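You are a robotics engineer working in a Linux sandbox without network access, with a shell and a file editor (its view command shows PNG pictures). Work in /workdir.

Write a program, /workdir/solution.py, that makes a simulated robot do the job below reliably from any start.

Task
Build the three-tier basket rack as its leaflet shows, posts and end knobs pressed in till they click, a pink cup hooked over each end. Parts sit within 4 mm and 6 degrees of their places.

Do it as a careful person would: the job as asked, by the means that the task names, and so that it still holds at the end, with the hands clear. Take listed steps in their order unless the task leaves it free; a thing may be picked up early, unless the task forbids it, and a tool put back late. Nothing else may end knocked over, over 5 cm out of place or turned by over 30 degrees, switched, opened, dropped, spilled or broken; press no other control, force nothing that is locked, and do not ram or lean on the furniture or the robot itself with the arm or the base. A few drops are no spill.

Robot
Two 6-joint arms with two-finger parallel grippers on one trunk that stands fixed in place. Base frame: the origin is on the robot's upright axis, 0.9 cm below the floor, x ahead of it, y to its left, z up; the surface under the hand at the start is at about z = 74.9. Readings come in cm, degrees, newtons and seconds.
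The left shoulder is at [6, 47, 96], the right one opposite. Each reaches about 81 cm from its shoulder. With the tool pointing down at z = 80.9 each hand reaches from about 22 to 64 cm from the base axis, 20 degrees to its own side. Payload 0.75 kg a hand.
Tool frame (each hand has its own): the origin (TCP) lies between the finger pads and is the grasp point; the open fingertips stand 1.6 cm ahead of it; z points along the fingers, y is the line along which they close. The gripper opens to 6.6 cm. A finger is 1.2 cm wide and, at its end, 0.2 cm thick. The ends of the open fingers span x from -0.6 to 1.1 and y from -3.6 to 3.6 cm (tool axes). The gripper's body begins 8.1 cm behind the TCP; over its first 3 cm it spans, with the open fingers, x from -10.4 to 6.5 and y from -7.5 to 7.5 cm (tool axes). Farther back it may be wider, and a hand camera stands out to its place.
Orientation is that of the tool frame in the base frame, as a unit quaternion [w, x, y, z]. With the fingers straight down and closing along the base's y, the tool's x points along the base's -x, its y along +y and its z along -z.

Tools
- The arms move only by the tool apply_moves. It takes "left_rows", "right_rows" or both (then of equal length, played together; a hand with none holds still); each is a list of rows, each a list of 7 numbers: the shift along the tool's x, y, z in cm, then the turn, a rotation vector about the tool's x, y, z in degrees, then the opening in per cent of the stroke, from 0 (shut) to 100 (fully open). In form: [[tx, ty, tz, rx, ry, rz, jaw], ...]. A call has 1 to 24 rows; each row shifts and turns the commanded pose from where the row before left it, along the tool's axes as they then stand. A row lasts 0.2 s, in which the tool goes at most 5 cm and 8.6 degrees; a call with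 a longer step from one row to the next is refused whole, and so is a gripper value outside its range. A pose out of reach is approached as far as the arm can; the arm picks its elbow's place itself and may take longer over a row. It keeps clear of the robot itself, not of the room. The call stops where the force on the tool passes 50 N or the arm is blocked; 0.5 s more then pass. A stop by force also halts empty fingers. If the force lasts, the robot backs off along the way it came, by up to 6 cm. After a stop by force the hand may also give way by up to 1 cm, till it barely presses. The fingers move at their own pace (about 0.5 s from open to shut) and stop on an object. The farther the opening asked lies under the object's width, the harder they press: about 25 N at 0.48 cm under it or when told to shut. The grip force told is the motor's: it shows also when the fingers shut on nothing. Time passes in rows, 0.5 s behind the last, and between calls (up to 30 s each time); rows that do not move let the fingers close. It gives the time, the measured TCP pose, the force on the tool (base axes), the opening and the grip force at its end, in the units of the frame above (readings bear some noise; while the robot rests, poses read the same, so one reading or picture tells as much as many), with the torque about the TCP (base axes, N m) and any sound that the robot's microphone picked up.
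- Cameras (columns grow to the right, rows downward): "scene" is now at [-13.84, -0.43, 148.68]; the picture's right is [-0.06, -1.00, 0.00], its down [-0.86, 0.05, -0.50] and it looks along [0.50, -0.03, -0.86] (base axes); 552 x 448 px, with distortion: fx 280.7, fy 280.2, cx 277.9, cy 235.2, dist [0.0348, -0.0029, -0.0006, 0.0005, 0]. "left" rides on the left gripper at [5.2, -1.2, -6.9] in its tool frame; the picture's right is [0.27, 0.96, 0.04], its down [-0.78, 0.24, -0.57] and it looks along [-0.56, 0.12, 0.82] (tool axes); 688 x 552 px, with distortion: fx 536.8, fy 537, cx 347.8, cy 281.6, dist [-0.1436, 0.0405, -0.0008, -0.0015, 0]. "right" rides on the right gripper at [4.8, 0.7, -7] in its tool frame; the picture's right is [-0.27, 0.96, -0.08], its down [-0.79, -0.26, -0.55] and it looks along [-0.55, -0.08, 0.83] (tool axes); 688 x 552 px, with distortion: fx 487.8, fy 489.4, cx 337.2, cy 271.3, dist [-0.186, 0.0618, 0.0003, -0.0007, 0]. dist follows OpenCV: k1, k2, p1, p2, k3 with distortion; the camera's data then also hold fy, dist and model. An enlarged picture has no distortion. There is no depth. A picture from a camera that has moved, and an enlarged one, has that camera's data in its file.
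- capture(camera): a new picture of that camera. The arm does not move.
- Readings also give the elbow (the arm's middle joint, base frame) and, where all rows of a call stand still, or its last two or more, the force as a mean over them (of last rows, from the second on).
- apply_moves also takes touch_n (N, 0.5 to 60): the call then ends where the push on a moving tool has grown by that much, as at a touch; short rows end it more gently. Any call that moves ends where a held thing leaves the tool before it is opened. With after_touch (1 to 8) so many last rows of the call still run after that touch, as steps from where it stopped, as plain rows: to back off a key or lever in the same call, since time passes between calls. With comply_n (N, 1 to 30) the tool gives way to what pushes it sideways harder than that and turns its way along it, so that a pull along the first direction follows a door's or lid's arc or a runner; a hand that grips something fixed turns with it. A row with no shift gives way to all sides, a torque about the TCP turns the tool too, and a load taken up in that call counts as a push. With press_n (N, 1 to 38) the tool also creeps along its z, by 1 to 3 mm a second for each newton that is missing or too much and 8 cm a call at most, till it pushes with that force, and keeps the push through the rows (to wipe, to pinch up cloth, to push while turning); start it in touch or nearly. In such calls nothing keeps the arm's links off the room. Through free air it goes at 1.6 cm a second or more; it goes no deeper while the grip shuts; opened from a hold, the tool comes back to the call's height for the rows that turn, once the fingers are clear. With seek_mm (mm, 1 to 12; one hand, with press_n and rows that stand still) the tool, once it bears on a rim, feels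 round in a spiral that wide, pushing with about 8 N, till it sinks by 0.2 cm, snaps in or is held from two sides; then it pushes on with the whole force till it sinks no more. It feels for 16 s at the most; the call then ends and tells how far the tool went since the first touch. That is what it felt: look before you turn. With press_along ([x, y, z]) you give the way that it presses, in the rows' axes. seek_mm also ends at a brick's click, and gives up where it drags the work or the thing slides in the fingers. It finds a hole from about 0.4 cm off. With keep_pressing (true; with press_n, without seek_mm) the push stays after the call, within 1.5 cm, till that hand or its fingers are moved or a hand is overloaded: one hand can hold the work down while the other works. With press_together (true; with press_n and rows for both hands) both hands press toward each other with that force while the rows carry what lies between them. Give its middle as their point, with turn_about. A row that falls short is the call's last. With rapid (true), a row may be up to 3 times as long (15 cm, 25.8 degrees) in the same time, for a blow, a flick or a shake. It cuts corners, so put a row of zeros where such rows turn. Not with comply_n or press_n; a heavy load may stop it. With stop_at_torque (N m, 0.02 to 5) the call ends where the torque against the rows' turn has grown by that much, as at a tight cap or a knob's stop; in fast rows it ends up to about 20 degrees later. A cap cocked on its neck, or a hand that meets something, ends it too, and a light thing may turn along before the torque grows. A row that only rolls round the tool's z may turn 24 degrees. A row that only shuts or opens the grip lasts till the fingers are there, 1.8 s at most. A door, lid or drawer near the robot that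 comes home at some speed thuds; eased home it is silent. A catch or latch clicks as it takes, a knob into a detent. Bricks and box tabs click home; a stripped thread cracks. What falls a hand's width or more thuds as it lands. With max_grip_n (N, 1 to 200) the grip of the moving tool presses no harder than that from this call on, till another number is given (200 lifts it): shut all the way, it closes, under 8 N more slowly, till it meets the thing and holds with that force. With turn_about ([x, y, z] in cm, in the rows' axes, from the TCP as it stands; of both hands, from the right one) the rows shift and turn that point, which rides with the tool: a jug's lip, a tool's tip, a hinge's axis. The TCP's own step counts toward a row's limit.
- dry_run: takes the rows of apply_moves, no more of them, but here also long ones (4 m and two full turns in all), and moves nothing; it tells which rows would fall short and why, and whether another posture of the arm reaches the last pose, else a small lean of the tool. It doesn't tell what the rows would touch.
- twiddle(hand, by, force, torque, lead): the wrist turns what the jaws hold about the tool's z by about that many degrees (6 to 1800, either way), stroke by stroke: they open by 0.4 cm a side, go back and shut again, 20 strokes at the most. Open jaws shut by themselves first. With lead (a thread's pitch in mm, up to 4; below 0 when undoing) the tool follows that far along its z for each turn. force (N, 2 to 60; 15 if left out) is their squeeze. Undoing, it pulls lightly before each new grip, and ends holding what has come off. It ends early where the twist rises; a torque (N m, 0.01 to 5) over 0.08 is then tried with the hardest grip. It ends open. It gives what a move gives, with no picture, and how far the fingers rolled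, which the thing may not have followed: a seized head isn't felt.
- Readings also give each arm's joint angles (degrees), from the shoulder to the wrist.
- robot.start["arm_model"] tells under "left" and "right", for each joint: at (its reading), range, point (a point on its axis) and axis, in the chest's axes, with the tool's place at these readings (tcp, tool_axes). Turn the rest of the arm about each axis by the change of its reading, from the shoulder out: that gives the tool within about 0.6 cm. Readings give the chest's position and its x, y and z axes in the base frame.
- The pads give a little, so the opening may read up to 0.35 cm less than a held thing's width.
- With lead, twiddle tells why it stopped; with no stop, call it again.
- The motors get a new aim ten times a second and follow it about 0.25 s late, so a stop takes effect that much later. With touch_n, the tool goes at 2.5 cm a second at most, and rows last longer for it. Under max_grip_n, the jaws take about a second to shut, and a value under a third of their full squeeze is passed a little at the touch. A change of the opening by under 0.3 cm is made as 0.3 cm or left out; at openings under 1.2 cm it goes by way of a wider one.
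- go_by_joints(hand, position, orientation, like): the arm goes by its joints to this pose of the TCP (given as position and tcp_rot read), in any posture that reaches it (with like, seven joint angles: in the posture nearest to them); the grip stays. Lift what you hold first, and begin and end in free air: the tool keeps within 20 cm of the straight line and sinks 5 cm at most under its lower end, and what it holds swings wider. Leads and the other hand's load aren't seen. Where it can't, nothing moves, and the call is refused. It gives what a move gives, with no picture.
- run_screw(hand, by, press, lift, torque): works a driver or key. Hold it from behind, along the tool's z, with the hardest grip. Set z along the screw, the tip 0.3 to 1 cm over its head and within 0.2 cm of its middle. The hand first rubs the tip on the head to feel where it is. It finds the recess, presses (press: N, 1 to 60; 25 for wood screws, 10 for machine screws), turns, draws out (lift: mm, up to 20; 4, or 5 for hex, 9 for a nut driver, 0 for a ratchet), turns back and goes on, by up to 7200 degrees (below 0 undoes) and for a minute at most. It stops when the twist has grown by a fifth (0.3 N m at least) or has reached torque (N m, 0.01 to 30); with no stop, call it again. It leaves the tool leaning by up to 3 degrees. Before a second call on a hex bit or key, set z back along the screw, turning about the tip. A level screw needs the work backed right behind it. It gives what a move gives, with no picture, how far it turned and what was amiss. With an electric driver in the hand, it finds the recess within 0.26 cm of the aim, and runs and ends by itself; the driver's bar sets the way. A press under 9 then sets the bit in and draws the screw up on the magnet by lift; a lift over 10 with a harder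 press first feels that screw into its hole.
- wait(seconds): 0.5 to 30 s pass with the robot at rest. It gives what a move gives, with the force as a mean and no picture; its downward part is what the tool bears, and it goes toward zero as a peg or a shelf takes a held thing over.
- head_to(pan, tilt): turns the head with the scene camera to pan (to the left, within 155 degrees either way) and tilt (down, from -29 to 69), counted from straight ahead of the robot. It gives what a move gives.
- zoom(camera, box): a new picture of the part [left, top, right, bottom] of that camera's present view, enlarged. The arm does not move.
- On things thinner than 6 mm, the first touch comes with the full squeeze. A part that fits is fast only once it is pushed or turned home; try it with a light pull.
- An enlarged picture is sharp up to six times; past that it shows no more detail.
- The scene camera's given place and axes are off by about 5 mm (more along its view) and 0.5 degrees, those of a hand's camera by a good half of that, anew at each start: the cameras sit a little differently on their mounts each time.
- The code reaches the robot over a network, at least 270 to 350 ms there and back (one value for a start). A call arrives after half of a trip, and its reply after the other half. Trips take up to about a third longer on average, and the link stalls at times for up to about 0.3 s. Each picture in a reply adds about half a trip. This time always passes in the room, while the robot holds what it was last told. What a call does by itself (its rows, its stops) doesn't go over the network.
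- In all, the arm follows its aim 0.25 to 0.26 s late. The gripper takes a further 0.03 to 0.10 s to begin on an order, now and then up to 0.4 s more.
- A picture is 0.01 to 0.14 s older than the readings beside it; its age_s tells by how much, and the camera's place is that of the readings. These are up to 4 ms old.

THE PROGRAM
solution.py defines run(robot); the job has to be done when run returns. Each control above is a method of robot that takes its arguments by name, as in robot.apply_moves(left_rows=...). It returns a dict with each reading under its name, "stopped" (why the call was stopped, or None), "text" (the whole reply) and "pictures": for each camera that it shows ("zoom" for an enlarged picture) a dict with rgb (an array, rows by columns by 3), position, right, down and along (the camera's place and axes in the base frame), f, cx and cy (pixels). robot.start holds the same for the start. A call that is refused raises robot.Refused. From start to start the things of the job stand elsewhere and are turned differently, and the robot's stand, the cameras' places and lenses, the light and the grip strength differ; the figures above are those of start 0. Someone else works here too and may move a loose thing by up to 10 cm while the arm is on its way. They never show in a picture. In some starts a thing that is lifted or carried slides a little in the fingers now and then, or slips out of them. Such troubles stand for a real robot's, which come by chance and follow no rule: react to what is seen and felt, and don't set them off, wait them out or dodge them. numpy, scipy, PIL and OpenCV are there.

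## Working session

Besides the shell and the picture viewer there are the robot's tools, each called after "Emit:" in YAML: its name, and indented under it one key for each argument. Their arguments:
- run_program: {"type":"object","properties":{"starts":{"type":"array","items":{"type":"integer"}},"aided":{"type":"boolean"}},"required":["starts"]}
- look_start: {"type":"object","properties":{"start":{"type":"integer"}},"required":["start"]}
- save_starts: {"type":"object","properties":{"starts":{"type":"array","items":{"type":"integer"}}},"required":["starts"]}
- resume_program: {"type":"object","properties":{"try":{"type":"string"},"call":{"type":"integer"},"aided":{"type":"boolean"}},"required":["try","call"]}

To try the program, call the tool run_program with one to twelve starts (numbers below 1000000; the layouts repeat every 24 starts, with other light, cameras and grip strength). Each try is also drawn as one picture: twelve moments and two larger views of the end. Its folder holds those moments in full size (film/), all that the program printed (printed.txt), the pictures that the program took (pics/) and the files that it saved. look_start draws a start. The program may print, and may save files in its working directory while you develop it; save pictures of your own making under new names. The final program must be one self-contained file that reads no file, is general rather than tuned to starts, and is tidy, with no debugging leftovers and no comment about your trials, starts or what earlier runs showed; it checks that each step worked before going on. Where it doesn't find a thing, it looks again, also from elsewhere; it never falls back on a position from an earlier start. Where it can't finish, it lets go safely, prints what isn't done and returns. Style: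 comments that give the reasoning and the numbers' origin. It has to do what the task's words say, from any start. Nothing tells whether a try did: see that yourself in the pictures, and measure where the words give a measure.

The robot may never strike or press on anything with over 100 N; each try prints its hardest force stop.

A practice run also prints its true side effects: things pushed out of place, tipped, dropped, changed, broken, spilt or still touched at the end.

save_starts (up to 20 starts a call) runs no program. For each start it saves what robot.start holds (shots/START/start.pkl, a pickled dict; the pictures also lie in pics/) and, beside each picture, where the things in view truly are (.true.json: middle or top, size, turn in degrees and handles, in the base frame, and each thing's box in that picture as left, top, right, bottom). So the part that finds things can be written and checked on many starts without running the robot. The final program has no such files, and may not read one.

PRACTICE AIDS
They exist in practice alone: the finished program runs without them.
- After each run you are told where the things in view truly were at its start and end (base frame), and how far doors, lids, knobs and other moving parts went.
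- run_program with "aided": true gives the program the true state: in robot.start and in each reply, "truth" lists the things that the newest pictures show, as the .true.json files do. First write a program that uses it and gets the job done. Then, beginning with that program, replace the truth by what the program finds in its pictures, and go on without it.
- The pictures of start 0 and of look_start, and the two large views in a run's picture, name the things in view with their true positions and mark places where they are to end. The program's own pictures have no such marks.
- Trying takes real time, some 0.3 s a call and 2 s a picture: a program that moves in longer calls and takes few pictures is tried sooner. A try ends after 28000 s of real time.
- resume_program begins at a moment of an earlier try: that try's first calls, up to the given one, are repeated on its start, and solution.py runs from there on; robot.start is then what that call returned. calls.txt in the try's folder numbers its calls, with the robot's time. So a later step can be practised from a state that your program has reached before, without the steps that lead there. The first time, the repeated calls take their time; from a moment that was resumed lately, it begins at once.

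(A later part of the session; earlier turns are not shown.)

```bash
cd /workdir && cat src/40_arm.py src/45_finding.py
```

```text
# ----------------------------------------------------------------------------
# The robot: its link and its arms.
# ----------------------------------------------------------------------------

STROKE = 6.6
# Lengths and limits (less a margin) of the arm that robot.start["arm_model"] describes.
# Its upper arm is cranked, so the elbow is straight at a reading of CRANK.
UPPER_ARM, FOREARM, HAND, CRANK = 30.59, 30.0, 20.0, 11.31
JOINT_LOW = np.array([-120, -70, 0, -100, 14, -168])
JOINT_HIGH = np.array([120, 66, 160, 100, 120, 168])
# Farther from the shoulder the wrist has so little lever on the elbow that the
# elbow's friction alone reads as a force near the robot's stop at 50 N.
WRIST_REACH = 58.3
DOWN = np.diag([-1.0, 1.0, -1.0])
# What may be off in an arm, and by how much (degrees or cm): each joint's zero, the
# shoulder's place, the two long links, the lean of the base, and the tool's own pose.
FLAW_SPREAD = np.array([1, 0.6, 0.6, 2.5, 1.5, 2] + [0.4] * 3 + [0.1] * 2 + [0.3] * 2 + [0.2] * 3 + [0.5] * 3)
# What those flaws leave unexplained of the tool's pose.
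PLAY = np.array([0.04, 0.04, 0.04, 0.12, 0.12, 0.12])
# How far each joint trails its aim by friction (degrees) and how stiff it is (N m per
# radian), as its readings show when it goes to and fro and when it presses.
FRICTION = np.array([0.12, 1.0, 0.4, 0.15, 0.25, 0.2])
STIFFNESS = np.array([43, 230, 200, 12, 32, 12])


class Setback(Exception):
    """A step did not work; it may when it is begun anew."""


class Link:
    """The robot, with its latest readings and the sounds heard so far."""

    def __init__(self, robot):
        self.robot, self.state = robot, robot.start
        self.clicks = 0

    def call(self, name, **arguments):
        try:
            reply = getattr(self.robot, name)(**arguments)
        except self.robot.Refused as refusal:
            raise Setback(f"{name} was refused: {refusal}") from None
        if "left_position" in reply:
            self.state = reply
        self.clicks += any(sound in str(reply.get("heard")) for sound in ("snap", "click"))
        return reply


class Arm:
    """One arm. Poses are true ones in the world unless they are called readings or aims."""

    def __init__(self, link, side):
        self.link, self.side = link, side
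        start = link.robot.start
        self.sign = 1 if side == "left" else -1
        self.shoulder = np.array(start["arm_model"][side]["point"][1]) + start["chest position"]
        self.aim, self.opening = self.reading(), STROKE
        self.slack, self.astray = np.zeros(6), True
        self.grey = None
        self.flaws = Flaws(FLAW_SPREAD)
        self.tool = Thing(Fingers(self.width), self.aim)
        self.camera = Picture(start["pictures"][side])
        self.camera.parent = self.tool
        # The task gives the hand cameras' error as some 3 mm and 0.3 degrees.
        self.camera.expect(inv(self.aim) @ self.camera.T, [0.2, 0.2, 0.3, 0.25, 0.25, 0.3])
        lens = put(self.camera.T, -1.2 * Z)
        self.body = Thing(Shape("hand", 1.0, [
            corners((-3.4, 3.4), (-7.5, 7.5), (-11.1, -8.1)), corners((-10.4, -3), (-2.6, 2.6), (-15.5, -9.5)),
            corners((-3.3, 3.3), (-3.3, 3.3), (-23, -11)), put(self.camera.T, corners((-1, 1), (-1, 1), (-2.2, -0.2)))
        ], []), pose(), parent=self.tool)
        self.body_balls = np.array([[x, y, -9.6, 1.8] for x in (-1.7, 1.7) for y in (-6, -3, 0, 3, 6)]
                                   + [[0, 0, z, 3.4] for z in (-13.5, -17, -20)]
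                                   + [[-7.4, 0, -12.5, 3.4], [*lens, 1.7]])
        self.finger_cloud = Fingers(1.0).cloud
        self.home = pose([28, 44 * self.sign, 113], DOWN)
        self.held = None
        self.refresh()

    # --- readings

    def reading(self):
        w, x, y, z = self.link.state[self.side + "_tcp_rot"]
        return pose(self.link.state[self.side + "_position"], Rotation.from_quat([x, y, z, w]).as_matrix())

    @property
    def width(self):
        return self.link.state[self.side + "_width"]

    @property
    def force(self):
        return np.array(self.link.state[self.side + "_wrist_force"])

    @property
    def lead(self):
        """How far the aim lies above the tool; it shrinks when the tool meets something below."""
        return self.aim[2, 3] - self.reading()[2, 3]

    def refresh(self):
        """Sets the tool's frame from the newest readings."""
        reading = self.reading()
        effects = self.flaw_effects(reading)
        self.tool.shape = Fingers(self.width)
        self.tool.expect(reading @ nudge(effects @ self.flaws.values),
                         effects @ self.flaws.cov @ effects.T + np.diag(PLAY ** 2))

    # --- kinematics: waist, shoulder, elbow, forearm roll, wrist pitch, wrist roll

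    def stretch(self, T):
        return norm(T[:3, 3] - HAND * T[:3, 2] - self.shoulder)

    def joints(self, T):
        wrist = T[:3, 3] - HAND * T[:3, 2] - self.shoulder
        bend = np.arccos(np.clip((wrist @ wrist - UPPER_ARM ** 2 - FOREARM ** 2) / (2 * UPPER_ARM * FOREARM), -1, 1))
        lean = (np.arctan2(norm(wrist[:2]), wrist[2])
                - np.arctan2(FOREARM * np.sin(bend), UPPER_ARM + FOREARM * np.cos(bend)))
        M = (turn(Z * heading(wrist)) @ turn(Y * np.degrees(lean + bend))).T @ T[:3, :3]
        hand = np.degrees([np.arctan2(M[1, 2], M[0, 2]), np.arccos(np.clip(M[2, 2], -1, 1)),
                           np.arctan2(M[2, 1], -M[2, 0])])
        return np.r_[heading(wrist), np.degrees(lean) - CRANK, np.degrees(bend) + CRANK, hand]

    def links(self, q):
        """The tool's pose at joint angles q, and a point and the axis of each joint."""
        waist = turn(Z * q[0])
        forearm = waist @ turn(Y * (q[1] + q[2]))
        rolled = forearm @ turn(Z * q[3])
        R = rolled @ turn(Y * q[4]) @ turn(Z * q[5])
        elbow = self.shoulder + UPPER_ARM * (waist @ turn(Y * (q[1] + CRANK)))[:, 2]
        wrist = elbow + FOREARM * forearm[:, 2]
        points = np.array([self.shoulder, self.shoulder, elbow, wrist, wrist, wrist])
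        axes = np.array([Z, waist[:, 1], waist[:, 1], forearm[:, 2], rolled[:, 1], R[:, 2]])
        return pose(wrist + HAND * R[:, 2], R), points, axes

    def flaw_effects(self, reading):
        """How each flaw of the arm (see FLAW_SPREAD) moves the tool off its reading, in the tool's axes."""
        q = self.joints(reading)
        T, points, axes = self.links(q)
        p, R = T[:3, 3], T[:3, :3]
        joint = np.c_[np.radians(np.cross(axes, p - points)), axes]
        shifts = np.vstack([np.eye(3), unit(np.diff(points[1:4], axis=0))])
        world = np.vstack([joint, np.c_[shifts, np.zeros((5, 3))],
                           np.c_[np.radians(np.cross([X, Y], p - self.shoulder)), [X, Y]]])
        return np.c_[np.c_[world[:, :3] @ R, world[:, 3:] @ R].T, np.eye(6)]

    def reading_for(self, T):
        reading = T
        for _ in range(3):
            reading = T @ inv(nudge(self.flaw_effects(reading) @ self.flaws.values))
        return reading

    def strain(self, T):
        """0 for a pose that the arm takes with ease, up to about 1 at its limits, infinite beyond."""
        if self.stretch(T) > WRIST_REACH + 2 or T[2, 2] > 0.2:
            return np.inf
        reading = T @ inv(nudge(self.flaw_effects(T) @ self.flaws.values))
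        q = self.joints(reading)
        room = min((q - JOINT_LOW).min() / 15, (JOINT_HIGH - q).min() / 15, (WRIST_REACH - self.stretch(reading)) / 4)
        return np.inf if room < 0 else max(0.0, 1 - room) ** 2

    def balls(self, T, width):
        """Balls (x, y, z, radius) that cover the fingers, the hand and the forearm at tool pose T."""
        fingers = self.finger_cloud + np.sign(self.finger_cloud[:, 1:2]) * Y * (width - 1.0) / 2
        elbow, wrist = self.links(self.joints(T))[1][2:4]
        return np.vstack([np.c_[put(T, fingers), np.zeros(len(fingers))],
                          np.c_[put(T, self.body_balls[:, :3]), self.body_balls[:, 3]],
                          np.c_[np.linspace(elbow, wrist, 7), np.full(7, 4.5)]])

    # --- motion

    def play(self, aims, opening=None, rest=1):
        """Sends the arm through a list of aims, one row each; rest rows stand still at the end."""
        if opening is not None:
            self.opening = float(np.clip(opening, 0, STROKE))
        aims = list(aims)
        aims += [aims[-1] if aims else self.aim] * rest
        for first in range(0, len(aims), 24):
            part = [self.aim] + aims[first:first + 24]
            rows = [[float(v) for v in gap(a, b)] + [100 * self.opening / STROKE] for a, b in zip(part, part[1:])]
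            reply = self.link.call("apply_moves", **{self.side + "_rows": rows})
            for change in np.diff([self.joints(aim) for aim in part], axis=0):
                self.slack = np.clip(self.slack + change, -FRICTION, FRICTION)
            self.aim = self.reading() if reply["stopped"] else part[-1]
            self.astray |= bool(reply["stopped"]) or "out of reach" in reply["text"]
            if "out of reach" in reply["text"]: print('   SHORT', reply["text"].split("arm can:")[1][:130])  # DEV
            self.refresh()
            if reply["stopped"]:
                raise Setback(f"the {self.side} arm was stopped: {reply['stopped']}")

    def resync(self):
        """Makes the robot's commanded pose, which no reading tells, the pose that is read."""
        if self.astray:
            reading = self.reading()
            x, y, z, w = Rotation.from_matrix(reading[:3, :3]).as_quat().tolist()
            with contextlib.suppress(Setback):
                self.link.call("go_by_joints", hand=self.side, position=reading[:3, 3].tolist(),
                               orientation=[w, x, y, z])
                self.aim, self.slack, self.astray = reading, np.zeros(6), False
                self.refresh()

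    def steer(self, goal, pace=1.0, push=0.0):
        """Goes straight to the goal, and adds push newtons to its downward push there.

        The aims keep their present lead over the readings. A joint that has to
        turn the other way first gets its aim across its band of friction, or it
        would start late and the tool would swerve.
        """
        now, wanted = self.reading(), self.reading_for(goal)
        q = self.joints(now)
        change = self.joints(wanted) - q
        lead = self.joints(self.aim) - q + (FRICTION * np.sign(change) - self.slack) * np.minimum(abs(change) / 0.8, 1)
        _, points, axes = self.links(q)
        lead += np.degrees(np.cross(axes, (now[:3, 3] - points) / 100) @ (-push * Z) / STIFFNESS)
        aims = [self.links(self.joints(T) + lead)[0] for T in between(now, wanted, pace)]
        self.play(between(self.aim, aims[0], 4.0) + aims[1:])

    def sweep(self, readings, pace=4.0):
        """Aims through the readings, straight in the joints, which keeps within their limits."""
        aims = []
        for a, b in zip(readings, readings[1:]):
            qa, qb = self.joints(a), self.joints(b)
            count = 1
            while True:
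                leg = [self.links(qa + (qb - qa) * t)[0] for t in np.linspace(0, 1, count + 1)]
                steps = np.array([gap(c, d) for c, d in zip(leg, leg[1:])])
                excess = max(norm(steps[:, :3], axis=1).max() / pace, norm(steps[:, 3:], axis=1).max() / 8)
                if excess <= 1:
                    break
                count = int(count * excess) + 1
            aims += leg[1:]
        return aims

    def picture(self):
        """A picture from the hand's camera, which hangs on the tool's frame as it is now."""
        return Picture(self.link.call("capture", camera=self.side)["pictures"][self.side], self.camera, self.grey)


# ----------------------------------------------------------------------------
# The scene camera, and finding parts in its pictures.
# ----------------------------------------------------------------------------

SURFACE = 74.9  # the height of the work as the task gives it; the true one is measured
# Ranges of hue, with their limits midway between the kit's colours.
HUES = {"wood": (10, 70), "green": (120, 186), "blue": (188, 227), "purple": (228, 280), "cup": (320, 368)}


def shape_of(kind, scale):
    if kind in Basket.COLOURS:
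        return Basket(kind, scale)
    return {"divider": Divider, "cup": Cup}[kind](scale) if kind in ("divider", "cup") else Pegged(kind, scale)


def resting(shape, R):
    """The pose in which a shape, turned by R, rests on z = 0 with its middle over the origin."""
    return pose([*-(R @ shape.middle)[:2], -(shape.points @ R[2]).min()], R)


def stances(shape):
    """The ways in which a part may rest: (in its holder or not, poses), the usual ones first."""
    def all_round(leans, step, period=360):
        return [resting(shape, turn(Z * yaw) @ turn(lean)) for lean in leans for yaw in np.arange(0, period, step)]

    if isinstance(shape, Basket):
        return [(False, all_round([0 * X], 5, 180))]
    if isinstance(shape, Cup):
        return [(False, all_round([0 * X], 9)), (False, all_round([-90 * Y, 81 * Y, 90 * X, -90 * X, 180 * X], 10))]
    # The holders keep dividers 5.5 mm and pegs 2 mm above the mat.
    if isinstance(shape, Divider):
        return [(True, [raised(T, 0.55) for T in all_round([0 * X], 3, 180)]), (False, all_round([90 * X], 4, 180))]
    standing = (True, [raised(resting(shape, np.eye(3)), 0.2)])
    if shape.kind == "knob":
        return [standing, (False, all_round([180 * X], 360) + all_round([65 * X, 100 * X, 145 * X], 24))]
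    return [standing, (False, all_round([92 * X], 8)), (False, all_round([72 * X, 108 * X], 8))]


def loosen(thing, slack):
    """Lets fits shift a resting thing by about slack, and lift or tip it as far as such a thing may be."""
    lean = 1.0 if thing.sunk else 30 / thing.shape.radius
    R = np.kron(np.eye(2), thing.world[:3, :3])
    spread = np.array([slack, slack, 0.15 if thing.sunk else 0.5, lean, lean, 60 * slack / thing.shape.radius])
    thing.expect(thing.T, R.T @ np.diag(spread ** 2) @ R)


def silhouette(picture, things):
    mask = np.zeros(picture.size[::-1], np.uint8)
    for thing in things:
        for piece in thing.pieces:
            cv2.fillConvexPoly(mask, cv2.convexHull(picture.pixels(piece.points).round().astype(np.int32)), 1)
    return mask > 0


def share_in(mask, uv):
    return ndimage.map_coordinates(mask, uv.T[::-1], order=0).mean()


def merit(sight, stain, wood):
    """How well a fitted sight is borne out, 1 at best: by its edges and by the colours beside them."""
    thing, shape = sight.thing, sight.thing.shape
    if sight.count < 20:
        return 0.0
    if isinstance(shape, Pegged) and thing.sunk:
        if share_in(wood, sight.picture.pixels(put(thing.world, ring(1.7 * shape.scale, 0)))) < 0.2:
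            return 0.0
    inside = min(1.0, share_in(stain, sight.uv - 2.5 * sight.normal) / (0.5 if shape.tint is None else 0.7))
    # White that runs on beyond a knob's outline belongs to its peg, or to some other thing.
    spill = share_in(stain, sight.uv + 4 * sight.normal) if shape.kind == "knob" else 0.0
    return sight.support * inside - 0.7 * spill


def least_merit(shape):
    """Grey and white are everywhere, so such parts have to show nearly their whole outline."""
    return 0.78 if shape.tint is None else 0.55


def guesses(probe, poses, stain, ground):
    """Rough poses of the probe's thing all over its picture, the likeliest first."""
    picture, shape = probe.picture, probe.thing.shape
    field = np.dstack([picture.slopes(shape.tint), np.float32(stain[::2, ::2])])
    busy = stain[::2, ::2] & ((norm(field[..., :2], axis=2) > 0.4) | (shape.tint is not None))
    out = []
    # Within a cell of 8 cm the perspective changes too little to matter.
    for x, y in itertools.product(range(23, 84 if isinstance(shape, Basket) else 72, 8), range(-52, 46, 8)):
        spot = np.array([x, y, ground(x, y)])
        per_cm = picture.per_cm(spot)
        centre = picture.pixels(spot + put(poses[0], shape.middle)) / 2
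        (left, top), (right, bottom) = np.maximum([centre - 2.4 * per_cm, centre + 2.4 * per_cm], 0).astype(int)
        if busy[top:bottom, left:right].sum() < 0.012 * (shape.radius * per_cm) ** 2 or per_cm > 50:
            continue
        for T in poses:
            if probe.draw(pose(spot) @ T, border=-60) > 12:
                score, shift = probe.scores(4.5 * per_cm, field)
                middle, at = put(T, shape.middle), spot
                for _ in range(2):
                    at = picture.at_height(picture.pixels(spot + middle) + shift, ground(*at[:2]) + middle[2])[0]
                out.append((score, pose(at - middle) @ T))
    return [T for _, T in sorted(out, key=lambda guess: -guess[0])]


class Head:
    """The scene camera. It is turned to the work once and then stays, so its error stays too."""

    def __init__(self, link):
        self.link = link
        link.call("head_to", pan=0, tilt=52)
        self.view = Picture(link.call("capture", camera="scene")["pictures"]["scene"])
        bare_table = corners(range(24, 34), range(-30, 30, 2), [SURFACE])
        self.grey = np.median(self.view.colours(self.view.pixels(bare_table)), axis=0)
        self.hues = dict(HUES)

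    def enlarge(self, centre, share):
        half = self.view.size * share / 2
        centre = np.clip(centre, half, self.view.size - half)
        box = [int(v) for v in np.r_[centre - half, centre + half]]
        return self.link.call("zoom", camera="scene", box=box)["pictures"]["zoom"]

    def zoom(self, things, margin=1.5):
        """An enlarged picture that holds the things, and is still sharp (6 times at most)."""
        uv = self.view.pixels(np.vstack([put(thing.world, thing.shape.points) for thing in things]))
        span = np.ptp(uv, axis=0) + 2 * margin * self.view.per_cm(things[0].middle)
        share = np.clip((span / self.view.size).max(), 1 / 6, 0.99)
        return Picture(self.enlarge((uv.min(0) + uv.max(0)) / 2, share), self.view, self.grey)

    def overview(self):
        return Picture(self.enlarge(self.view.pixels([55, -4, SURFACE]), 0.65), self.view, self.grey)

    def survey(self):
        """The whole place of work as one picture, joined from six that are enlarged four times."""
        middle = self.view.pixels([48, -4, SURFACE])
        return self.join([self.enlarge(middle + 0.24 * self.view.size * step, 0.25)
                          for step in itertools.product((-1, 0, 1), (-0.5, 0.5))])

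    def join(self, tiles):
        f = 4 * self.view.f[0]
        firsts = np.array([-np.array([tile["cx"], tile["cy"]]) * f / tile["f"] for tile in tiles])
        lasts = firsts + [np.array(tile["rgb"].shape[1::-1]) * f / tile["f"] for tile in tiles]
        origin = firsts.min(0)
        size = tuple(int(v) for v in lasts.max(0) - origin)
        rgb = np.zeros((*size[::-1], 3), np.uint8)
        for tile, first in zip(tiles, firsts):
            cv2.warpAffine(tile["rgb"], np.c_[np.eye(2) * f / tile["f"], first - origin], size, rgb,
                           borderMode=cv2.BORDER_TRANSPARENT)
        data = {**tiles[0], "rgb": rgb, "f": f, "fy": f, "cx": -origin[0], "cy": -origin[1]}
        picture = Picture(data, self.view, self.grey)
        if "divider" not in self.hues:
            # Wood and yellow lie only some 17 degrees of hue apart, less than the light shifts both.
            u, v = picture.pixels(corners(np.arange(36, 58, 0.3), np.arange(-42, 36, 0.3), [SURFACE + 2])).astype(int).T
            hues = picture.hsv[0][v, u][self.stain(picture, "wood")[v, u]]
            split = np.percentile(hues, [20, 85]).mean()
            self.hues.update(wood=(split - 17, split), divider=(split, 70))
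        return picture

    def stain(self, picture, kind):
        """Where the picture has a kind's colour."""
        hue, strength, light = picture.hsv
        if kind in self.hues:
            low, high = self.hues[kind]
            return ((hue - low) % 360 < high - low) & (strength > 0.2) & (strength * light > 0.2)
        if kind == "short post":
            return (strength < 0.3) & (light > 0.4) & (light < 1.3)
        return (strength < 0.2) & (light > 1.15)

    def search(self, picture, shape, wanted, known, ground):
        """Up to so many things of a shape that are not among the known ones."""
        colour, wood = self.stain(picture, shape.kind), self.stain(picture, "wood")
        found, groups = [], stances(shape)

        def unexplained():
            return colour & ~silhouette(picture, [t for t in known + found if not isinstance(t.shape, Basket)])

        def judge(thing, stain):
            thing.T = thing.prior.copy()
            sight = Sight(picture, thing, known + found)
            refine([sight], (8, 5, 3, 2.5))
            twin = any(norm(thing.middle - t.middle) < 1.2 for t in known + found if t.shape.kind == shape.kind)
            return 0.0 if twin else merit(sight, stain, wood)

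        while groups and len(found) < wanted:
            sunk, poses = groups[0]
            probe = Sight(picture, Thing(shape, pose()))
            probe.thing.sunk = sunk
            stain, trials, before = unexplained(), {}, len(found)
            for T in guesses(probe, poses, stain, ground)[:15 + 12 * wanted]:
                thing = Thing(shape, T)
                thing.sunk = sunk
                loosen(thing, 1.0)
                trials[thing] = judge(thing, stain)
            while trials and len(found) < wanted:
                best = max(trials, key=trials.get)
                if trials[best] > .45: print('   ?', shape.kind, round(trials[best], 2), best.middle, round(angle(best.T[:3, 2], Z)))  # DEV
                if trials.pop(best) < least_merit(shape):
                    break
                found.append(best)
                stain = unexplained()
                trials.update({t: judge(t, stain) for t in trials if len(found) < wanted
                               and norm(t.middle - best.middle) < 2 * shape.radius})
            # A cell gives one guess for each pose, so a second pass may find a neighbour.
            if len(found) == before:
                groups.pop(0)
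        return found
```

```bash
cd /workdir && cat src/50_bench.py
```

```text
# ----------------------------------------------------------------------------
# The bench: what stands on it, and how the arms get about without touching it.
# ----------------------------------------------------------------------------

KIT = {"purple": 1, "green": 1, "blue": 1, "cup": 2, "divider": 4, "long post": 4, "short post": 4, "knob": 4}
MAT = 1.0  # the thickness of the mat that the kit is laid out on
# The robot's own platform, as the hand cameras show it.
PLATFORM = Convex(corners((-20, 17.4), (-70, 70), (60, 83.3)))


class Bench:
    def __init__(self, link):
        self.link = link
        self.arms = [Arm(link, side) for side in ("left", "right")]
        self.things, self.fences, self.holders = [], [], []
        self.scale, self.table = 1.0, SURFACE - MAT
        self.head = self.mat = self.mat_edge = self.last_survey = None
        self.size_flaw, self.calibration = Flaws([0.04]), []
        self.dice = np.random.default_rng(0)

    def loose(self, *kinds):
        return [t for t in self.things if t.parent is None and not t.fitted and t.shape.kind in (kinds or KIT)]

    def ground(self, x, y):
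        on_mat = self.mat is None or self.mat.distance(np.array([x, y, self.table + MAT / 2])) < 0
        return self.table + MAT * on_mat

    # --- getting to know the robot and the place

    def prepare(self):
        for arm in self.arms:
            self.find_camera(arm)
        self.head = Head(self.link)
        self.find_baskets()
        # Till the small parts are known, the arms stay above the tallest of them.
        self.holders = [Convex(corners((20, 75), (-55, 45), (self.table, self.table + 10)))]
        self.fence_in()
        self.calibrate(list(self.things), 7)
        self.table = self.things[0].T[2, 3] - self.things[0].shape.height - MAT
        picture = self.head.survey()
        self.find_mat(picture)
        self.take_stock(picture)
        self.fence_in()

    def find_camera(self, arm):
        """Parks the arm, and on the way finds how its camera really sits, from the fingers' outlines."""
        arm.resync()
        pictures = [arm.picture()]
        for aims in np.array_split(arm.sweep([arm.aim, arm.home]), 3):
            arm.play(aims, STROKE)
            pictures.append(arm.picture())
        arm.tool.expect(arm.tool.T)
        locate([Sight(picture, arm.tool) for picture in pictures], 0.8)
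        arm.camera.expect(arm.camera.T)

    def find_baskets(self):
        """Finds the baskets, and from the first one's size in the picture that of the kit, roughly."""
        picture = self.head.overview()
        for kind in Basket.COLOURS:
            for factor in (1.0, 0.95, 1.05):
                found = self.head.search(picture, Basket(kind, self.scale * factor), 1, self.things, self.ground)
                if found:
                    break
            else:
                raise Setback(f"the {kind} basket is nowhere to be seen")
            basket, eye = found[0], self.head.view.T[:3, 3]
            # The first basket stands well within the mat, so it tells the cameras what is level.
            lean = 2.0 if self.things else 0.03
            basket.expect(pose(basket.T[:3, 3]) @ spun(heading(basket.T[:3, 0])), [4, 4, 4, lean, lean, 3])
            sights = [Sight(self.head.zoom([basket]), basket)]
            locate(sights, 2.0)
            if not self.things:
                factor = (eye[2] - SURFACE) / (eye[2] - basket.T[2, 3] + basket.shape.height)
                self.scale = basket.shape.scale * factor
                basket.shape, basket.T[:3, 3] = Basket(kind, self.scale), eye + factor * (basket.T[:3, 3] - eye)
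                refine(sights)
            print(kind, basket.T[:3, 3], round(support(sights), 2), self.scale)  # DEV
            self.things.append(basket)

    def calibrate(self, baskets, views):
        """Fits the errors of both arms and of the scene camera to views of the baskets."""
        head = self.head.view
        # The task gives the scene camera's error as about 5 mm, more along its view, and 0.5 degrees.
        head.expect(head.T, [0.5, 0.5, 0.8, 0.5, 0.5, 0.5])
        for basket in baskets:
            sights = [Sight(self.head.zoom([basket]), basket)]
            locate(sights, 1.0)
            self.keep_for_calibration(sights)
        for arm in self.arms:
            poses = self.viewpoints(arm, [basket.T[:3, 3] for basket in baskets], (20, 36), 60)
            lacking = views
            for _ in range(min(2 * views, len(poses))):
                # Next comes the pose that the arm is least sure of.
                effects = [arm.flaw_effects(T) / PLAY[:, None] for T in poses]
                self.travel(arm, poses.pop(np.argmax([np.trace(H @ arm.flaws.cov @ H.T) for H in effects])), STROKE)
                picture = arm.picture()
                sights = [s for s in (Sight(picture, basket, [arm.tool]) for basket in baskets) if s.draw() > 60]
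                locate(sights, 2.5)
                print(arm.side, 'cal', gap(arm.tool.prior, arm.tool.T), [round(s.support, 2) for s in sights], round(self.scale, 4))  # DEV
                sights = [sight for sight in sights if sight.support > 0.7]
                if sum(sight.count for sight in sights) > 150:
                    self.keep_for_calibration(sights, arm)
                    lacking -= 1
                if not lacking:
                    break
            if lacking > views / 3:
                raise Setback(f"the {arm.side} hand's camera does not make out the baskets")
        head.expect(head.T)
        # The baskets will move; the kept pictures go on showing copies that stay.
        for basket in baskets:
            twin = copy.copy(basket)
            for sight in self.calibration:
                sight.thing = twin if sight.thing is basket else sight.thing
            basket.expect(basket.T)
        self.park()

    def keep_for_calibration(self, sights, arm=None):
        """Hangs a picture on the errors that are sought, and fits all such pictures anew.

        Pictures cannot tell a larger kit from nearer cameras, but the arms' known
        steps can: so the kit's size enters as a stretch of all the cameras' places.
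        """
        picture, centre = sights[0].picture, np.array([45, 0, SURFACE])
        W = picture.world
        stretch = np.r_[(W[:3, 3] - centre) @ W[:3, :3], 0, 0, 0][:, None]
        if arm is None:
            picture.parent = Flawed(pose(), self.size_flaw, stretch, self.head.view)
        else:
            tool = Frame(pose(), PLAY, Flawed(arm.reading(), arm.flaws, arm.flaw_effects(arm.reading())))
            picture.parent = Flawed(arm.camera.T, self.size_flaw, stretch, tool)
            tool.T = inv(tool.parent.T) @ W @ inv(picture.parent.T)
        self.calibration += sights
        adjust(self.calibration, 1.5, rounds=2)
        factor = 1 / (1 + self.size_flaw.values[0])
        self.scale *= factor
        self.size_flaw.values[:] = 0
        for sight in self.calibration:
            sight.points = sight.points * factor
        for thing in dict.fromkeys([sight.thing for sight in self.calibration] + self.things):
            thing.shape = shape_of(thing.shape.kind, self.scale)
            thing.T[:3, 3] = centre + factor * (thing.T[:3, 3] - centre)
        for each in self.arms:
            each.refresh()

    def find_verge(self, pictures, x, length):
        """The straight edge near x where the table meets something dark: the mat beyond it, or the drop before it."""
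        facing = 0 if x > 28 else 180
        verge = Thing(Verge(length), pose([x, 0, self.table]) @ spun(facing), [8, 0.01, 0.01, 0.01, 0.01, 8])
        sights = self.sights(pictures, [verge])
        for sight in sights:
            sight.slide(8, [verge.T @ spun(yaw) for yaw in np.arange(-9, 9.1, 0.4)])
        adjust(sights, 200.0)
        refine(sights)
        print('verge', verge.T[:3, 3], heading(verge.T[:3, 0]), [(round(s.support, 2), s.count) for s in sights])  # DEV
        return verge.T @ spun(facing) if support(sights) > 0.5 else None

    def find_mat(self, picture):
        self.mat_edge = self.find_verge([picture], 39, 56)
        if self.mat_edge is None:
            raise Setback("the mat's front edge is not to be seen")
        # Its ends lie where the step from bright to dark gives out.
        ys = np.arange(-60, 60, 0.25)
        before, behind = (picture.colours(picture.pixels(put(self.mat_edge, corners([x], ys, [0])))).mean(1)
                          for x in (-0.7, 0.4))
        dark = ys[ndimage.median_filter(behind < 0.65 * before, 9) & (before > 0.6 * self.head.grey.mean())]
        run = max(np.split(dark, np.flatnonzero(np.diff(dark) > 9) + 1), key=len)
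        print('mat ends', run[0], run[-1])  # DEV
        self.mat = Convex(put(self.mat_edge, corners((0, 36), (run[0], run[-1]), (-1, MAT))))

    def fence_in(self):
        """Fences keep the arms off all that is not of the kit: the leaflet, and whatever stands around."""
        z = self.table
        outlines = [put(thing.world, thing.shape.points) for thing in self.things]
        leftmost = max(outlines[:3], key=lambda points: points[:, 1].mean())
        low, high = np.vstack(outlines).min(0), np.vstack(outlines).max(0)
        back, middle = leftmost[:, 0].max() + 0.5, leftmost[:, 1].mean()
        self.fences = [Convex(corners(*ranges)) for ranges in (
            ((0, 130), (-90, 90), (z - 30, z)), ((back, 130), (middle - 30, 90), (z, z + 30)),
            ((high[0] + 4, 130), (-90, 90), (z, z + 26)), ((44, 130), (high[1] + 13, 99), (z, z + 26)),
            ((44, 130), (-99, low[1] - 12), (z, z + 26)), ((0, 130), (-99, min(low[1] - 14, -60)), (z, 150)))]
        self.fences += [PLATFORM] + [self.mat] * (self.mat is not None)

    # --- looking

    def sights(self, pictures, things):
        out = []
        for picture in pictures:
            screens = self.things + [arm.tool for arm in self.arms]
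            screens += [arm.body for arm in self.arms if arm.camera not in picture.chain()]
            out += [Sight(picture, thing, screens) for thing in things]
        return [sight for sight in out if sight.draw() >= 10]

    def viewpoints(self, arm, targets, distances, count):
        """Poses, drawn at random and well clear of things, from which the hand's camera sees a target."""
        view = unit([0.5, 0, 1.2] - arm.camera.T[:3, 3])
        poses = []
        for _ in range(60 * count):
            tip, lean, spin = self.dice.uniform([0, 0, -180], [360, 45, 180])
            R = turn(toward(tip) * lean) @ turn(Z * spin) @ DOWN
            target = targets[self.dice.integers(len(targets))]
            T = pose(target - R @ (arm.camera.T[:3, 3] + view * self.dice.uniform(*distances)), R)
            if (R @ view)[2] < -0.55 and arm.strain(T) < 0.6 and self.clearance(arm, T, STROKE, far=4) >= 4:
                poses.append(T)
                if len(poses) == count:
                    break
        return poses

    def take_stock(self, picture, kinds=tuple(KIT)):
        """Checks the loose things against a picture, and searches it for those that are missing."""
        wood = self.head.stain(picture, "wood")
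        for kind in kinds:
            stain, shape = self.head.stain(picture, kind), shape_of(kind, self.scale)
            for thing in self.loose(kind):
                whole, T = Sight(picture, thing).draw(border=-1000), thing.T
                for sight in self.sights([picture], [thing]):
                    if len(sight.points) > 0.6 * whole:
                        loosen(thing, 0.5)
                        refine([sight])
                        if merit(sight, stain, wood) < least_merit(shape) - 0.05:
                            print('   gone', kind, T[:3, 3], merit(sight, stain, wood))  # DEV
                            self.things.remove(thing)
                        thing.expect(thing.T if norm(gap(T, thing.T)[:3]) > 0.3 else T)
            missing = KIT[kind] - sum(thing.shape.kind == kind for thing in self.things)
            hands = [arm.tool for arm in self.arms]
            for thing in self.head.search(picture, shape, missing, self.things + hands, self.ground):
                thing.expect(thing.T)
                self.things.append(thing)
                print('found', kind, thing.middle, round(angle(thing.T[:3, 2], Z)))  # DEV
        if picture.parent is self.head.view:
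            self.last_survey = picture
            self.map_holders(picture, wood)

    def map_holders(self, picture, wood):
        """A holder stands where wood is seen both at the height of its top and, unless hidden, at its foot."""
        xs, ys = np.arange(30, 66, 0.2), np.arange(-50, 42, 0.2)
        top, foot = (corners(xs, ys, [self.table + MAT + z]) for z in (1.6 * self.scale, 0.3))
        covered = ndimage.binary_dilation(wood | silhouette(picture, self.things), iterations=2)
        seen = [ndimage.map_coordinates(mask, picture.pixels(points).T[::-1], order=0).reshape(len(xs), -1)
                for mask, points in ((wood, top), (covered, foot))]
        mask = ndimage.binary_closing(ndimage.binary_opening(seen[0] & seen[1]), np.ones((3, 3)), iterations=5)
        self.holders = [Patch(top.reshape(len(xs), -1, 3), mask)] if mask.any() else []

    # --- getting about

    def room(self, balls, ignore=(), far=3.0):
        """The least distance of balls (x, y, z, radius) from all things, up to far."""
        groups = [(balls, self.fences + self.holders)]
        for thing in self.things:
            if thing not in ignore:
                near = balls[norm(balls[:, :3] - thing.middle, axis=1) - balls[:, 3] < thing.shape.radius + far]
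                groups += [(near, thing.pieces)] if len(near) else []
        for near, pieces in groups:
            for piece in pieces:
                nearer = near[norm(near[:, :3] - piece.centre, axis=1) - near[:, 3] < piece.radius + far]
                if len(nearer):
                    far = min(far, (piece.distance(nearer[:, :3]) - nearer[:, 3]).min())
                    if far < -1:
                        return far
        return far

    def clearance(self, arm, T, width, ignore=(), far=3.0, loaded=False):
        """The room around the arm at tool pose T, with what it holds if loaded."""
        balls = arm.balls(T, width)
        if loaded and arm.held:
            balls = np.vstack([balls, np.pad(put(T @ arm.held.T, arm.held.shape.cloud), ((0, 0), (0, 1)))])
        return self.room(balls, [arm.held, *ignore], far)

    def route(self, arm, goal, width):
        """Aims that lead to the goal well clear of things: the tool trails its aim by up to 3 cm."""
        start = arm.tool.T
        ends = [(T, self.clearance(arm, T, width, far=4, loaded=True)) for T in (start, goal)]

        def above(T, level):
            """T raised to a level, and drawn toward the shoulder as far as that needs."""
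            q = np.clip(arm.joints(arm.reading_for(raised(T, max(0, level - T[2, 3])))), JOINT_LOW, JOINT_HIGH)
            fold = max(0, 46 - q[2]) * (level > T[2, 3])
            return arm.links(q + [0, -fold / 2, fold, 0, -fold / 2, 0])[0]

        best = (-np.inf, None)
        for level in [0] + [max(start[2, 3], goal[2, 3]) + more for more in (0, 3, 7, 12, 18, 25)]:
            stops = [above(start, level), above(goal, level)] if level else []
            aims = arm.sweep([arm.aim, *stops, arm.reading_for(goal)])
            spare = 0.0
            for aim in aims:
                T = aim @ nudge(arm.flaw_effects(aim) @ arm.flaws.values)
                needed = min([3.9] + [room - 0.3 + 0.25 * norm((T - end)[:2, 3]) for end, room in ends])
                spare = min(spare, self.clearance(arm, T, width, far=4, loaded=True) - needed)
                if spare < best[0]:
                    break
            best = max(best, (spare, aims), key=lambda pair: pair[0])
            if spare >= 0:
                break
        if best[0] < 0: print('   tight route', round(best[0], 2), [round(r, 2) for _, r in ends])  # DEV
        if best[0] < -2:
            raise Setback(f"there is no clear way for the {arm.side} arm")
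        return best[1]

    def travel(self, arm, goal, opening=None):
        """One arm works at a time; the other waits at home."""
        if goal is not arm.home:
            self.park(but=arm)
        arm.resync()
        arm.play(self.route(arm, goal, max(arm.width, opening or 0)), opening)

    def park(self, but=None):
        for arm in self.arms:
            if arm is not but and norm((arm.aim - arm.home)[:3, 3]) > 3:
                self.travel(arm, arm.home)

    def best_pose(self, arm, poses, width, ignore=(), bound=np.inf, lift=5.0):
        """The cheapest of the tool's poses, by the arm's ease and the room around it, and its cost."""
        costs = []
        for T in poses:
            cost = arm.strain(T) if T[2, 3] - 9 * T[2, 2] > self.table + 4 else np.inf
            if cost < bound:
                q = arm.joints(T)
                cost = max(cost, arm.strain(raised(T, lift))) + (q[3] / 160) ** 2 + (q[5] / 400) ** 2
            costs.append(cost)
        best = (bound, None)
        for k in np.argsort(costs):
            if costs[k] >= best[0]:
                break
            room = self.clearance(arm, poses[k], width, ignore, far=1.0)
            if room < 0.05:
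                continue
            # The robot keeps its hand 7 mm off the platform, going by its uncorrected readings.
            balls = arm.balls(raised(arm.reading_for(poses[k]), -1), width)
            room = min(room, (PLATFORM.distance(balls[:, :3]) - balls[:, 3]).min() - 0.7)
            cost = costs[k] + (1 - room) ** 4
            if room > 0.05 and cost < best[0]:
                # Beyond the fingers the hand's shape is known less well, and it sways more.
                body = self.room(arm.balls(poses[k], width)[len(arm.finger_cloud):], [arm.held, *ignore], 2.5)
                cost += (1 - body / 2.5) ** 2
                best = min(best, (cost, poses[k]), key=lambda pair: pair[0])
        return best
```

```bash
cd /workdir && cat src/60_handling.py
```

```text
# ----------------------------------------------------------------------------
# Handling: taking a part, setting it into a seat, and pressing it home.
# ----------------------------------------------------------------------------

Plan = collections.namedtuple("Plan", "cost arm pick opening seat")
NO_PLAN = Plan(6.0, None, None, None, None)


class Seat(Frame):
    """Where a part is to go, within the basket that carries it or in the world.

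    entry is the height over the seat at which the part first meets it, and
    aside how far the part keeps off sideways (in the seat's axes) till then.
    """

    def __init__(self, T, parent=None, entry=0.0, aside=(0, 0, 0), cost=0.0):
        super().__init__(T, parent=parent)
        self.entry, self.aside, self.cost = entry, aside, cost


def likes(shape, T):
    """All poses in which the shape looks as it does in T."""
    return [T @ spun(degrees) for degrees in shape.turns]


def nearest_like(shape, T, near):
    if isinstance(shape, Pegged):
        return pose(T[:3, 3], swing(near[:3, 2], T[:3, 2]) @ near[:3, :3])
    return min(likes(shape, T), key=lambda like: norm(gap(near, like)[3:]))


def height_of(thing):
    return put(thing.world, thing.shape.points)[:, 2].max()


class Handler:
    def __init__(self, bench):
        self.bench, self.link = bench, bench.link

    def plan(self, part, seats, best=NO_PLAN):
        """The easiest arm and grip that take the part and, if seats are given, bring it to one of them."""
        bench, shape = self.bench, part.shape
        for grip_cost, grip in sorted(shape.grips(), key=lambda pair: pair[0]):
            for arm in bench.arms if grip_cost < best.cost else ():
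                picks = [T @ grip for T in likes(shape, part.world)]
                taking = best._replace(pick=None)
                for spare in (2.0, 1.3, 0.8):
                    cost, pick = bench.best_pose(arm, picks, shape.girth + spare, bound=taking.cost - grip_cost - 0.01)
                    if pick is not None:
                        taking = Plan(grip_cost + cost, arm, pick, shape.girth + spare, None)
                if taking.pick is None:
                    continue
                if not seats:
                    best = taking
                for seat in seats:
                    spent = taking.cost + seat.cost
                    cost, place = self.place_pose(arm, part, grip, seat, best.cost - spent)
                    if place is not None:
                        best = taking._replace(cost=spent + cost, seat=seat)
        return best

    def place_pose(self, arm, part, grip, seat, bound=np.inf):
        poses = [T @ grip for T in likes(part.shape, seat.world)] if bound > 0 else []
        return self.bench.best_pose(arm, poses, part.shape.girth + 0.9, [part], bound, seat.entry + 2)

    # --- looking

    def study(self, part):
        """Finds how a loose post or knob lies; a single outline often fits more than one way."""
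        bench = self.bench
        sights = bench.sights([bench.head.zoom([part])], [part])
        options = [(arm, T) for arm in bench.arms for T in bench.viewpoints(arm, [part.middle], (16, 24), 15)]
        others = [piece for thing in bench.things if thing is not part for piece in thing.pieces]
        eyes = [bench.head.view.T[:3, 3]]

        def novelty(option):
            eye = (option[1] @ option[0].camera.T)[:3, 3]
            if hidden(others, eye, (part.middle + unit(eye - part.middle))[None], 0.3)[0]:
                return 0.0
            return min(angle(eye - part.middle, other - part.middle) for other in eyes)

        for _ in range(2 if options else 0):
            arm, T = max(options, key=novelty)
            options = [option for option in options if option[0] is arm]
            bench.travel(arm, T, STROKE)
            picture = arm.picture().detached()
            eyes.append(picture.T[:3, 3])
            sights.append(Sight(picture, part, bench.things + [Thing(arm.tool.shape, arm.tool.T)]))
        sights[0].screens = [thing for thing in bench.things if thing is not part]
        middle, shape = part.middle, part.shape
        turns = [part.T[:3, :3], part.T[:3, :3] @ turn(180 * X)]
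        if shape.kind == "knob":
            turns += [np.eye(3)] + [T[:3, :3] for T in stances(shape)[1][1][::2]]
        fits = []
        for R in turns:
            part.expect(pose(middle - R @ shape.middle, R))
            loosen(part, 0.7)
            locate(sights, 1.5, tries=2)
            fits.append((support(sights), part.T))
        worth, T = max(fits, key=lambda fit: fit[0])
        part.expect(T)
        print('studied', part.middle, round(angle(T[:3, 2], Z)), round(heading(T[:3, 2])), sorted([(round(w, 2), round(angle(t[:3, 2], T[:3, 2]))) for w, t in fits])[::-1][:6])  # DEV
        if worth < 0.6:
            bench.things.remove(part)
            raise Setback(f"the {shape.kind} is not where it was")

    def look_at_held(self, arm, seat, slack):
        """Fits the held part in the fingers, and the rack where it stands now, to the same pictures."""
        bench, part = self.bench, arm.held
        rack = seat.parent.chain() if seat.parent else []
        pictures = [arm.picture(), bench.head.zoom([part] + rack[:1])]
        # The pads centre and square a part across them; along them it may slide and swing.
        M = np.kron(np.eye(2), part.T[:3, :3].T)
        M[:3, 3:] = part.T[:3, :3].T @ np.radians(np.cross(np.eye(3), part.T[:3, 3]).T)
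        part.expect(part.T, M @ np.diag(np.square(slack * np.array([0.3, 0.08, 0.3, 1.5, 3, 1.5]))) @ M.T)
        own, others = bench.sights(pictures, [part]), bench.sights(pictures, rack)
        locate(own, 1.5 * slack)
        if rack:
            rack[-1].expect(rack[-1].T, [0.3, 0.3, 0.02, 0.03, 0.03, 1.5])
            locate(others, 1.5)
            refine(own + others, (3, 2.5))
            print('   rack', gap(rack[-1].prior, rack[-1].T), [(round(s.support, 2), s.count) for s in others])  # DEV
            rack[-1].expect(rack[-1].T if support(others) > 0.55 else rack[-1].prior)
        print('   held', gap(part.prior, part.T), [(round(s.support, 2), s.count) for s in own], 'tool', gap(arm.tool.prior, arm.tool.T))  # DEV
        # What the pictures show of the tool's own error goes into the part's pose, which outlasts the next reading.
        part.expect(inv(arm.tool.prior) @ part.world if support(own) > 0.55 else part.prior)
        arm.refresh()
        return support(own) > 0.55, not rack or support(others) > 0.55

    # --- taking

    def grasp(self, part, plan):
        """Looks at the part again from just above, and shuts the fingers on it."""
        bench, arm, shape = self.bench, plan.arm, part.shape
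        grip = inv(part.world) @ plan.pick
        clear = height_of(part) - plan.pick[2, 3] + 2.2
        bench.travel(arm, self.over(arm, plan.pick, clear + 5), plan.opening)
        arm.steer(self.over(arm, plan.pick, clear + 1))
        pick = plan.pick
        if not part.fitted:
            self.look_at_resting(arm, part)
            pick = nearest_like(shape, part.T, plan.pick @ inv(grip)) @ grip
            if bench.clearance(arm, pick, plan.opening) < -0.1:
                raise Setback(f"there is no room to take the {shape.kind} as it lies")
        arm.steer(raised(pick, clear - 0.2))
        for height in (clear / 2, 0.5, 0, 0):
            miss = (arm.tool.T - pick)[:3, 3]
            if norm(miss[:2]) > 0.15 or miss[2] > 0.12:
                arm.steer(raised(pick, min(height, miss[2])))
        print('   at pick', (arm.tool.T - pick)[:3, 3], gap(pick, arm.tool.T)[3:], arm.force)  # DEV
        if norm((arm.tool.T - pick)[:3, 3]) > 0.6:
            raise Setback(f"the fingers do not get round the {shape.kind}")
        arm.play([], 0, rest=3)
        print('   shut', arm.width, round(shape.girth, 2))  # DEV
        if not self.grips_on(arm, shape):
            raise Setback(f"the fingers missed the {shape.kind}")

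    def look_at_resting(self, arm, part):
        bench = self.bench
        mates = [t for t in bench.loose() if t.sunk and part.sunk and type(t.shape) is type(part.shape)
                 and t is not part and norm(t.middle - part.middle) < 18]
        pictures = [arm.picture(), bench.head.zoom([part] + mates)]
        for thing in [part] + mates:
            loosen(thing, 0.4)
            sights = bench.sights(pictures, [thing])
            locate(sights, 1.0, tries=6 if thing is part else 2)
            seen = support(sights) > (0.6 if thing is part else 0.75)
            if thing is part: print('   seen', thing.middle - put(thing.prior, thing.shape.middle), gap(thing.prior, thing.T)[3:], [(round(s.support, 2), s.count) for s in sights])  # DEV
            thing.expect(arm.tool.prior @ inv(arm.tool.T) @ thing.T if seen else thing.prior)
            arm.refresh()
            if thing is part and not seen:
                bench.things.remove(part)
                raise Setback(f"the {part.shape.kind} is not where it was")

    @staticmethod
    def grips_on(arm, shape):
        """The pads give by up to 3.5 mm, by less on thin walls."""
        return max(0.25 * shape.girth, shape.girth - 0.45) < arm.width < shape.girth + 0.45

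    @staticmethod
    def over(arm, T, height):
        """T raised by height, or as far as the arm reaches."""
        while height > 0 and arm.stretch(arm.reading_for(raised(T, height))) > WRIST_REACH:
            height -= 0.5
        return raised(T, height)

    def take(self, part, plan):
        arm = plan.arm
        print(f'TAKE {part.shape.kind} t={self.link.state["time"]} {arm.side} cost {plan.cost:.2f} open {plan.opening:.1f} tilt {angle(plan.pick[:3, 2], -Z):.0f}', part.middle, '->', plan.seat.world[:3, 3], arm.joints(plan.pick).round())  # DEV
        self.grasp(part, plan)
        part.origin = Seat(part.T, entry=1.5 * part.sunk)
        part.expect(inv(arm.tool.T) @ part.T)
        part.parent, part.sunk, arm.held = arm.tool, False, part
        start = arm.tool.T
        arm.steer(raised(start, 2.0), pace=0.4)
        print('   lifted', (arm.tool.T - start)[:3, 3], gap(start, arm.tool.T)[3:], arm.force)  # DEV
        arm.steer(self.over(arm, start, 7.0))
        if not self.grips_on(arm, part.shape):
            raise Setback(f"the {part.shape.kind} slipped out of the fingers")

    # --- placing

    def seat_pose(self, arm, seat, height=0.0, aside=False):
        """The tool's pose with the held part so high over its seat."""
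        part = arm.held
        target = nearest_like(part.shape, seat.world @ pose(np.multiply(seat.aside, aside)), part.world)
        return raised(target, height) @ inv(part.T)

    def misfit(self, arm, seat):
        """How far sideways the held part's lowest points lie off their places, and how high it is."""
        part = arm.held
        target = nearest_like(part.shape, seat.world, part.world)
        heights = put(target, part.shape.points)[:, 2]
        feet = part.shape.points[heights < heights.min() + 0.3]
        off = put(part.world, feet) - put(target, feet)
        return norm(off[:, :2], axis=1).max(), off[:, 2].mean(), feet.mean(0)

    def approach(self, arm, seat, height):
        """Steers the held part's foot to a height over the seat; a slight lean is left alone."""
        goal = self.seat_pose(arm, seat, height)
        foot = put(arm.held.T, self.misfit(arm, seat)[2])
        lean = np.clip(gap(goal, arm.tool.T)[3:], -0.25, 0.25)
        arm.steer(goal @ pose(foot, turn(lean)) @ pose(-foot), pace=0.5)

    def bring(self, arm, seat):
        """Carries the held part to just over its seat, and looks at both there."""
        bench, part = self.bench, arm.held
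        for _ in range(3):
            place = self.place_pose(arm, part, inv(part.T), seat)[1]
            if place is None:
                raise Setback(f"the {part.shape.kind} cannot be set in as it is held")
            bench.travel(arm, self.over(arm, pose(seat.world[:3, :3] @ seat.aside * 4) @ place, seat.entry + 5))
            held, rack = self.look_at_held(arm, seat, 1.0)
            if not held:
                held, rack = self.look_at_held(arm, seat, 3.0)
            if not held:
                raise Setback(f"the {part.shape.kind} is not seen in the fingers")
            if rack:
                return
            self.find_rack(seat.parent)
        raise Setback("the rack is not seen")

    def find_rack(self, top):
        """Searches for the rack by its top basket."""
        bench, root = self.bench, top.chain()[-1]
        bench.park()
        foot = top.world[2, 3] - top.shape.height
        found = bench.head.search(bench.head.overview(), top.shape, 1, [], lambda x, y: foot)
        if not found:
            raise Setback("the rack is not seen")
        T = nearest_like(top.shape, found[0].T, top.world) @ inv(top.world) @ root.T
        root.expect(pose([*T[:2, 3], root.T[2, 3]]) @ spun(heading(T[:3, 0])))

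    def insert(self, arm, seat):
        """Lowers the held part into its seat; where it lands on a rim, it lifts it and aims anew."""
        part = arm.held
        tolerance = 0.3 if not seat.entry else 0.16 if isinstance(part.shape, Basket) else 0.09
        for attempt in range(8):
            arm.steer(self.seat_pose(arm, seat, seat.entry + 1.3, aside=True))
            if seat.entry and attempt % 2 == 0 and not all(self.look_at_held(arm, seat, 0.7)):
                raise Setback(f"the {part.shape.kind} or its seat is out of sight")
            for step in range(7):
                off, height, _ = self.misfit(arm, seat)
                if step and (off < tolerance and height < seat.entry + 0.65 or height < seat.entry + 0.1):
                    break
                self.approach(arm, seat, min(seat.entry + (0.4 if step else 0.75), height - 0.06))
            print('   aligned', step, np.round(self.misfit(arm, seat)[:2], 2), round(arm.lead, 2), arm.force)  # DEV
            if self.lower(arm, seat):
                return
            arm.steer(self.seat_pose(arm, seat, seat.entry + 2.3), pace=0.5)
        raise Setback(f"the {part.shape.kind} does not go into its seat")

    def lower(self, arm, seat):
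        """Goes down till the part bears on something with a few newtons; tells whether that is the seat."""
        free_lead, free_force = arm.lead, arm.force[2]
        height = self.misfit(arm, seat)[1]
        for _ in range(20):
            inside = height < seat.entry - 0.4
            step = np.clip(height - 0.2, 0.35, 1.0) if inside else 0.45
            self.approach(arm, seat, height - step)
            before, height = height, self.misfit(arm, seat)[1]
            print('     down', np.round(self.misfit(arm, seat)[:2], 2), round(arm.lead - free_lead, 2), round(arm.force[2] - free_force, 1), self.link.clicks)  # DEV
            if before - height < step / 2 and (arm.force[2] - free_force > 4 or free_lead - arm.lead > 1.2):
                break
            if height < -1.0:
                break
        return height < 0.5

    def press(self, arm):
        """Presses down, harder step by step, till a click is heard; push fits take up to 28 N."""
        clicks, start, aim = self.link.clicks, arm.tool.T, arm.aim
        for _ in range(12):
            # The robot stops at 50 N, and friction adds to what it reads.
            if self.link.clicks > clicks or arm.force[2] > 38 or norm(arm.force) > 42:
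                break
            here = arm.tool.T
            back = here @ nudge(0.6 * gap(here, start))
            arm.steer(raised(back, here[2, 3] - back[2, 3]), push=4.0)
            print('     press', (arm.tool.T - start)[:3, 3], gap(start, arm.tool.T)[3:], round(arm.lead, 2), arm.force, self.link.clicks)  # DEV
            if norm(gap(start, arm.tool.T)[:3]) > 1.0:
                break
        arm.play(between(arm.aim, aim, 1.0))
        return self.link.clicks > clicks

    def let_go(self, arm, part):
        """Opens as far as there is room, and rises clear of the part."""
        bench, start = self.bench, arm.tool.T
        widths = [part.shape.girth + spare for spare in (2.0, 1.4, 0.9)]
        rooms = [bench.clearance(arm, start, width, [part], far=0.3) for width in widths]
        arm.play([], next(w for w, room in zip(widths, rooms) if room > rooms[-1] - 0.05), rest=3)
        if arm.held:
            part.expect(part.world)
            part.parent = arm.held = None
        clear = height_of(part) - start[2, 3] + 2.2
        arm.steer(self.over(arm, start, clear), pace=0.7)
        arm.steer(self.over(arm, start, clear + 3))

    def check_seated(self, arm, part, seat):
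        """Fits the part where it was let go; tells how far (cm, degrees) it lies off its seat."""
        bench, rack = self.bench, seat.parent.chain() if seat.parent else []
        pictures = [arm.picture(), bench.head.zoom([part] + rack[:1])]
        loosen(part, 0.3)
        own, others = bench.sights(pictures, [part]), bench.sights(pictures, rack)
        locate(own, 1.0)
        if rack:
            rack[-1].expect(rack[-1].T, [0.3, 0.3, 0.02, 0.03, 0.03, 1.5])
            locate(others, 1.5)
            refine(own + others, (3, 2.5))
            print('   rack', gap(rack[-1].prior, rack[-1].T), [(round(s.support, 2), s.count) for s in others])  # DEV
            rack[-1].expect(rack[-1].T if support(others) > 0.55 else rack[-1].prior)
        part.expect(part.T)
        arm.refresh()
        off = gap(nearest_like(part.shape, seat.world, part.world), part.world)
        print('   seated', off, [(round(s.support, 2), s.count) for s in own])  # DEV
        return (norm(off[:3]), norm(off[3:])) if support(own) > 0.55 else (np.inf, np.inf)
```

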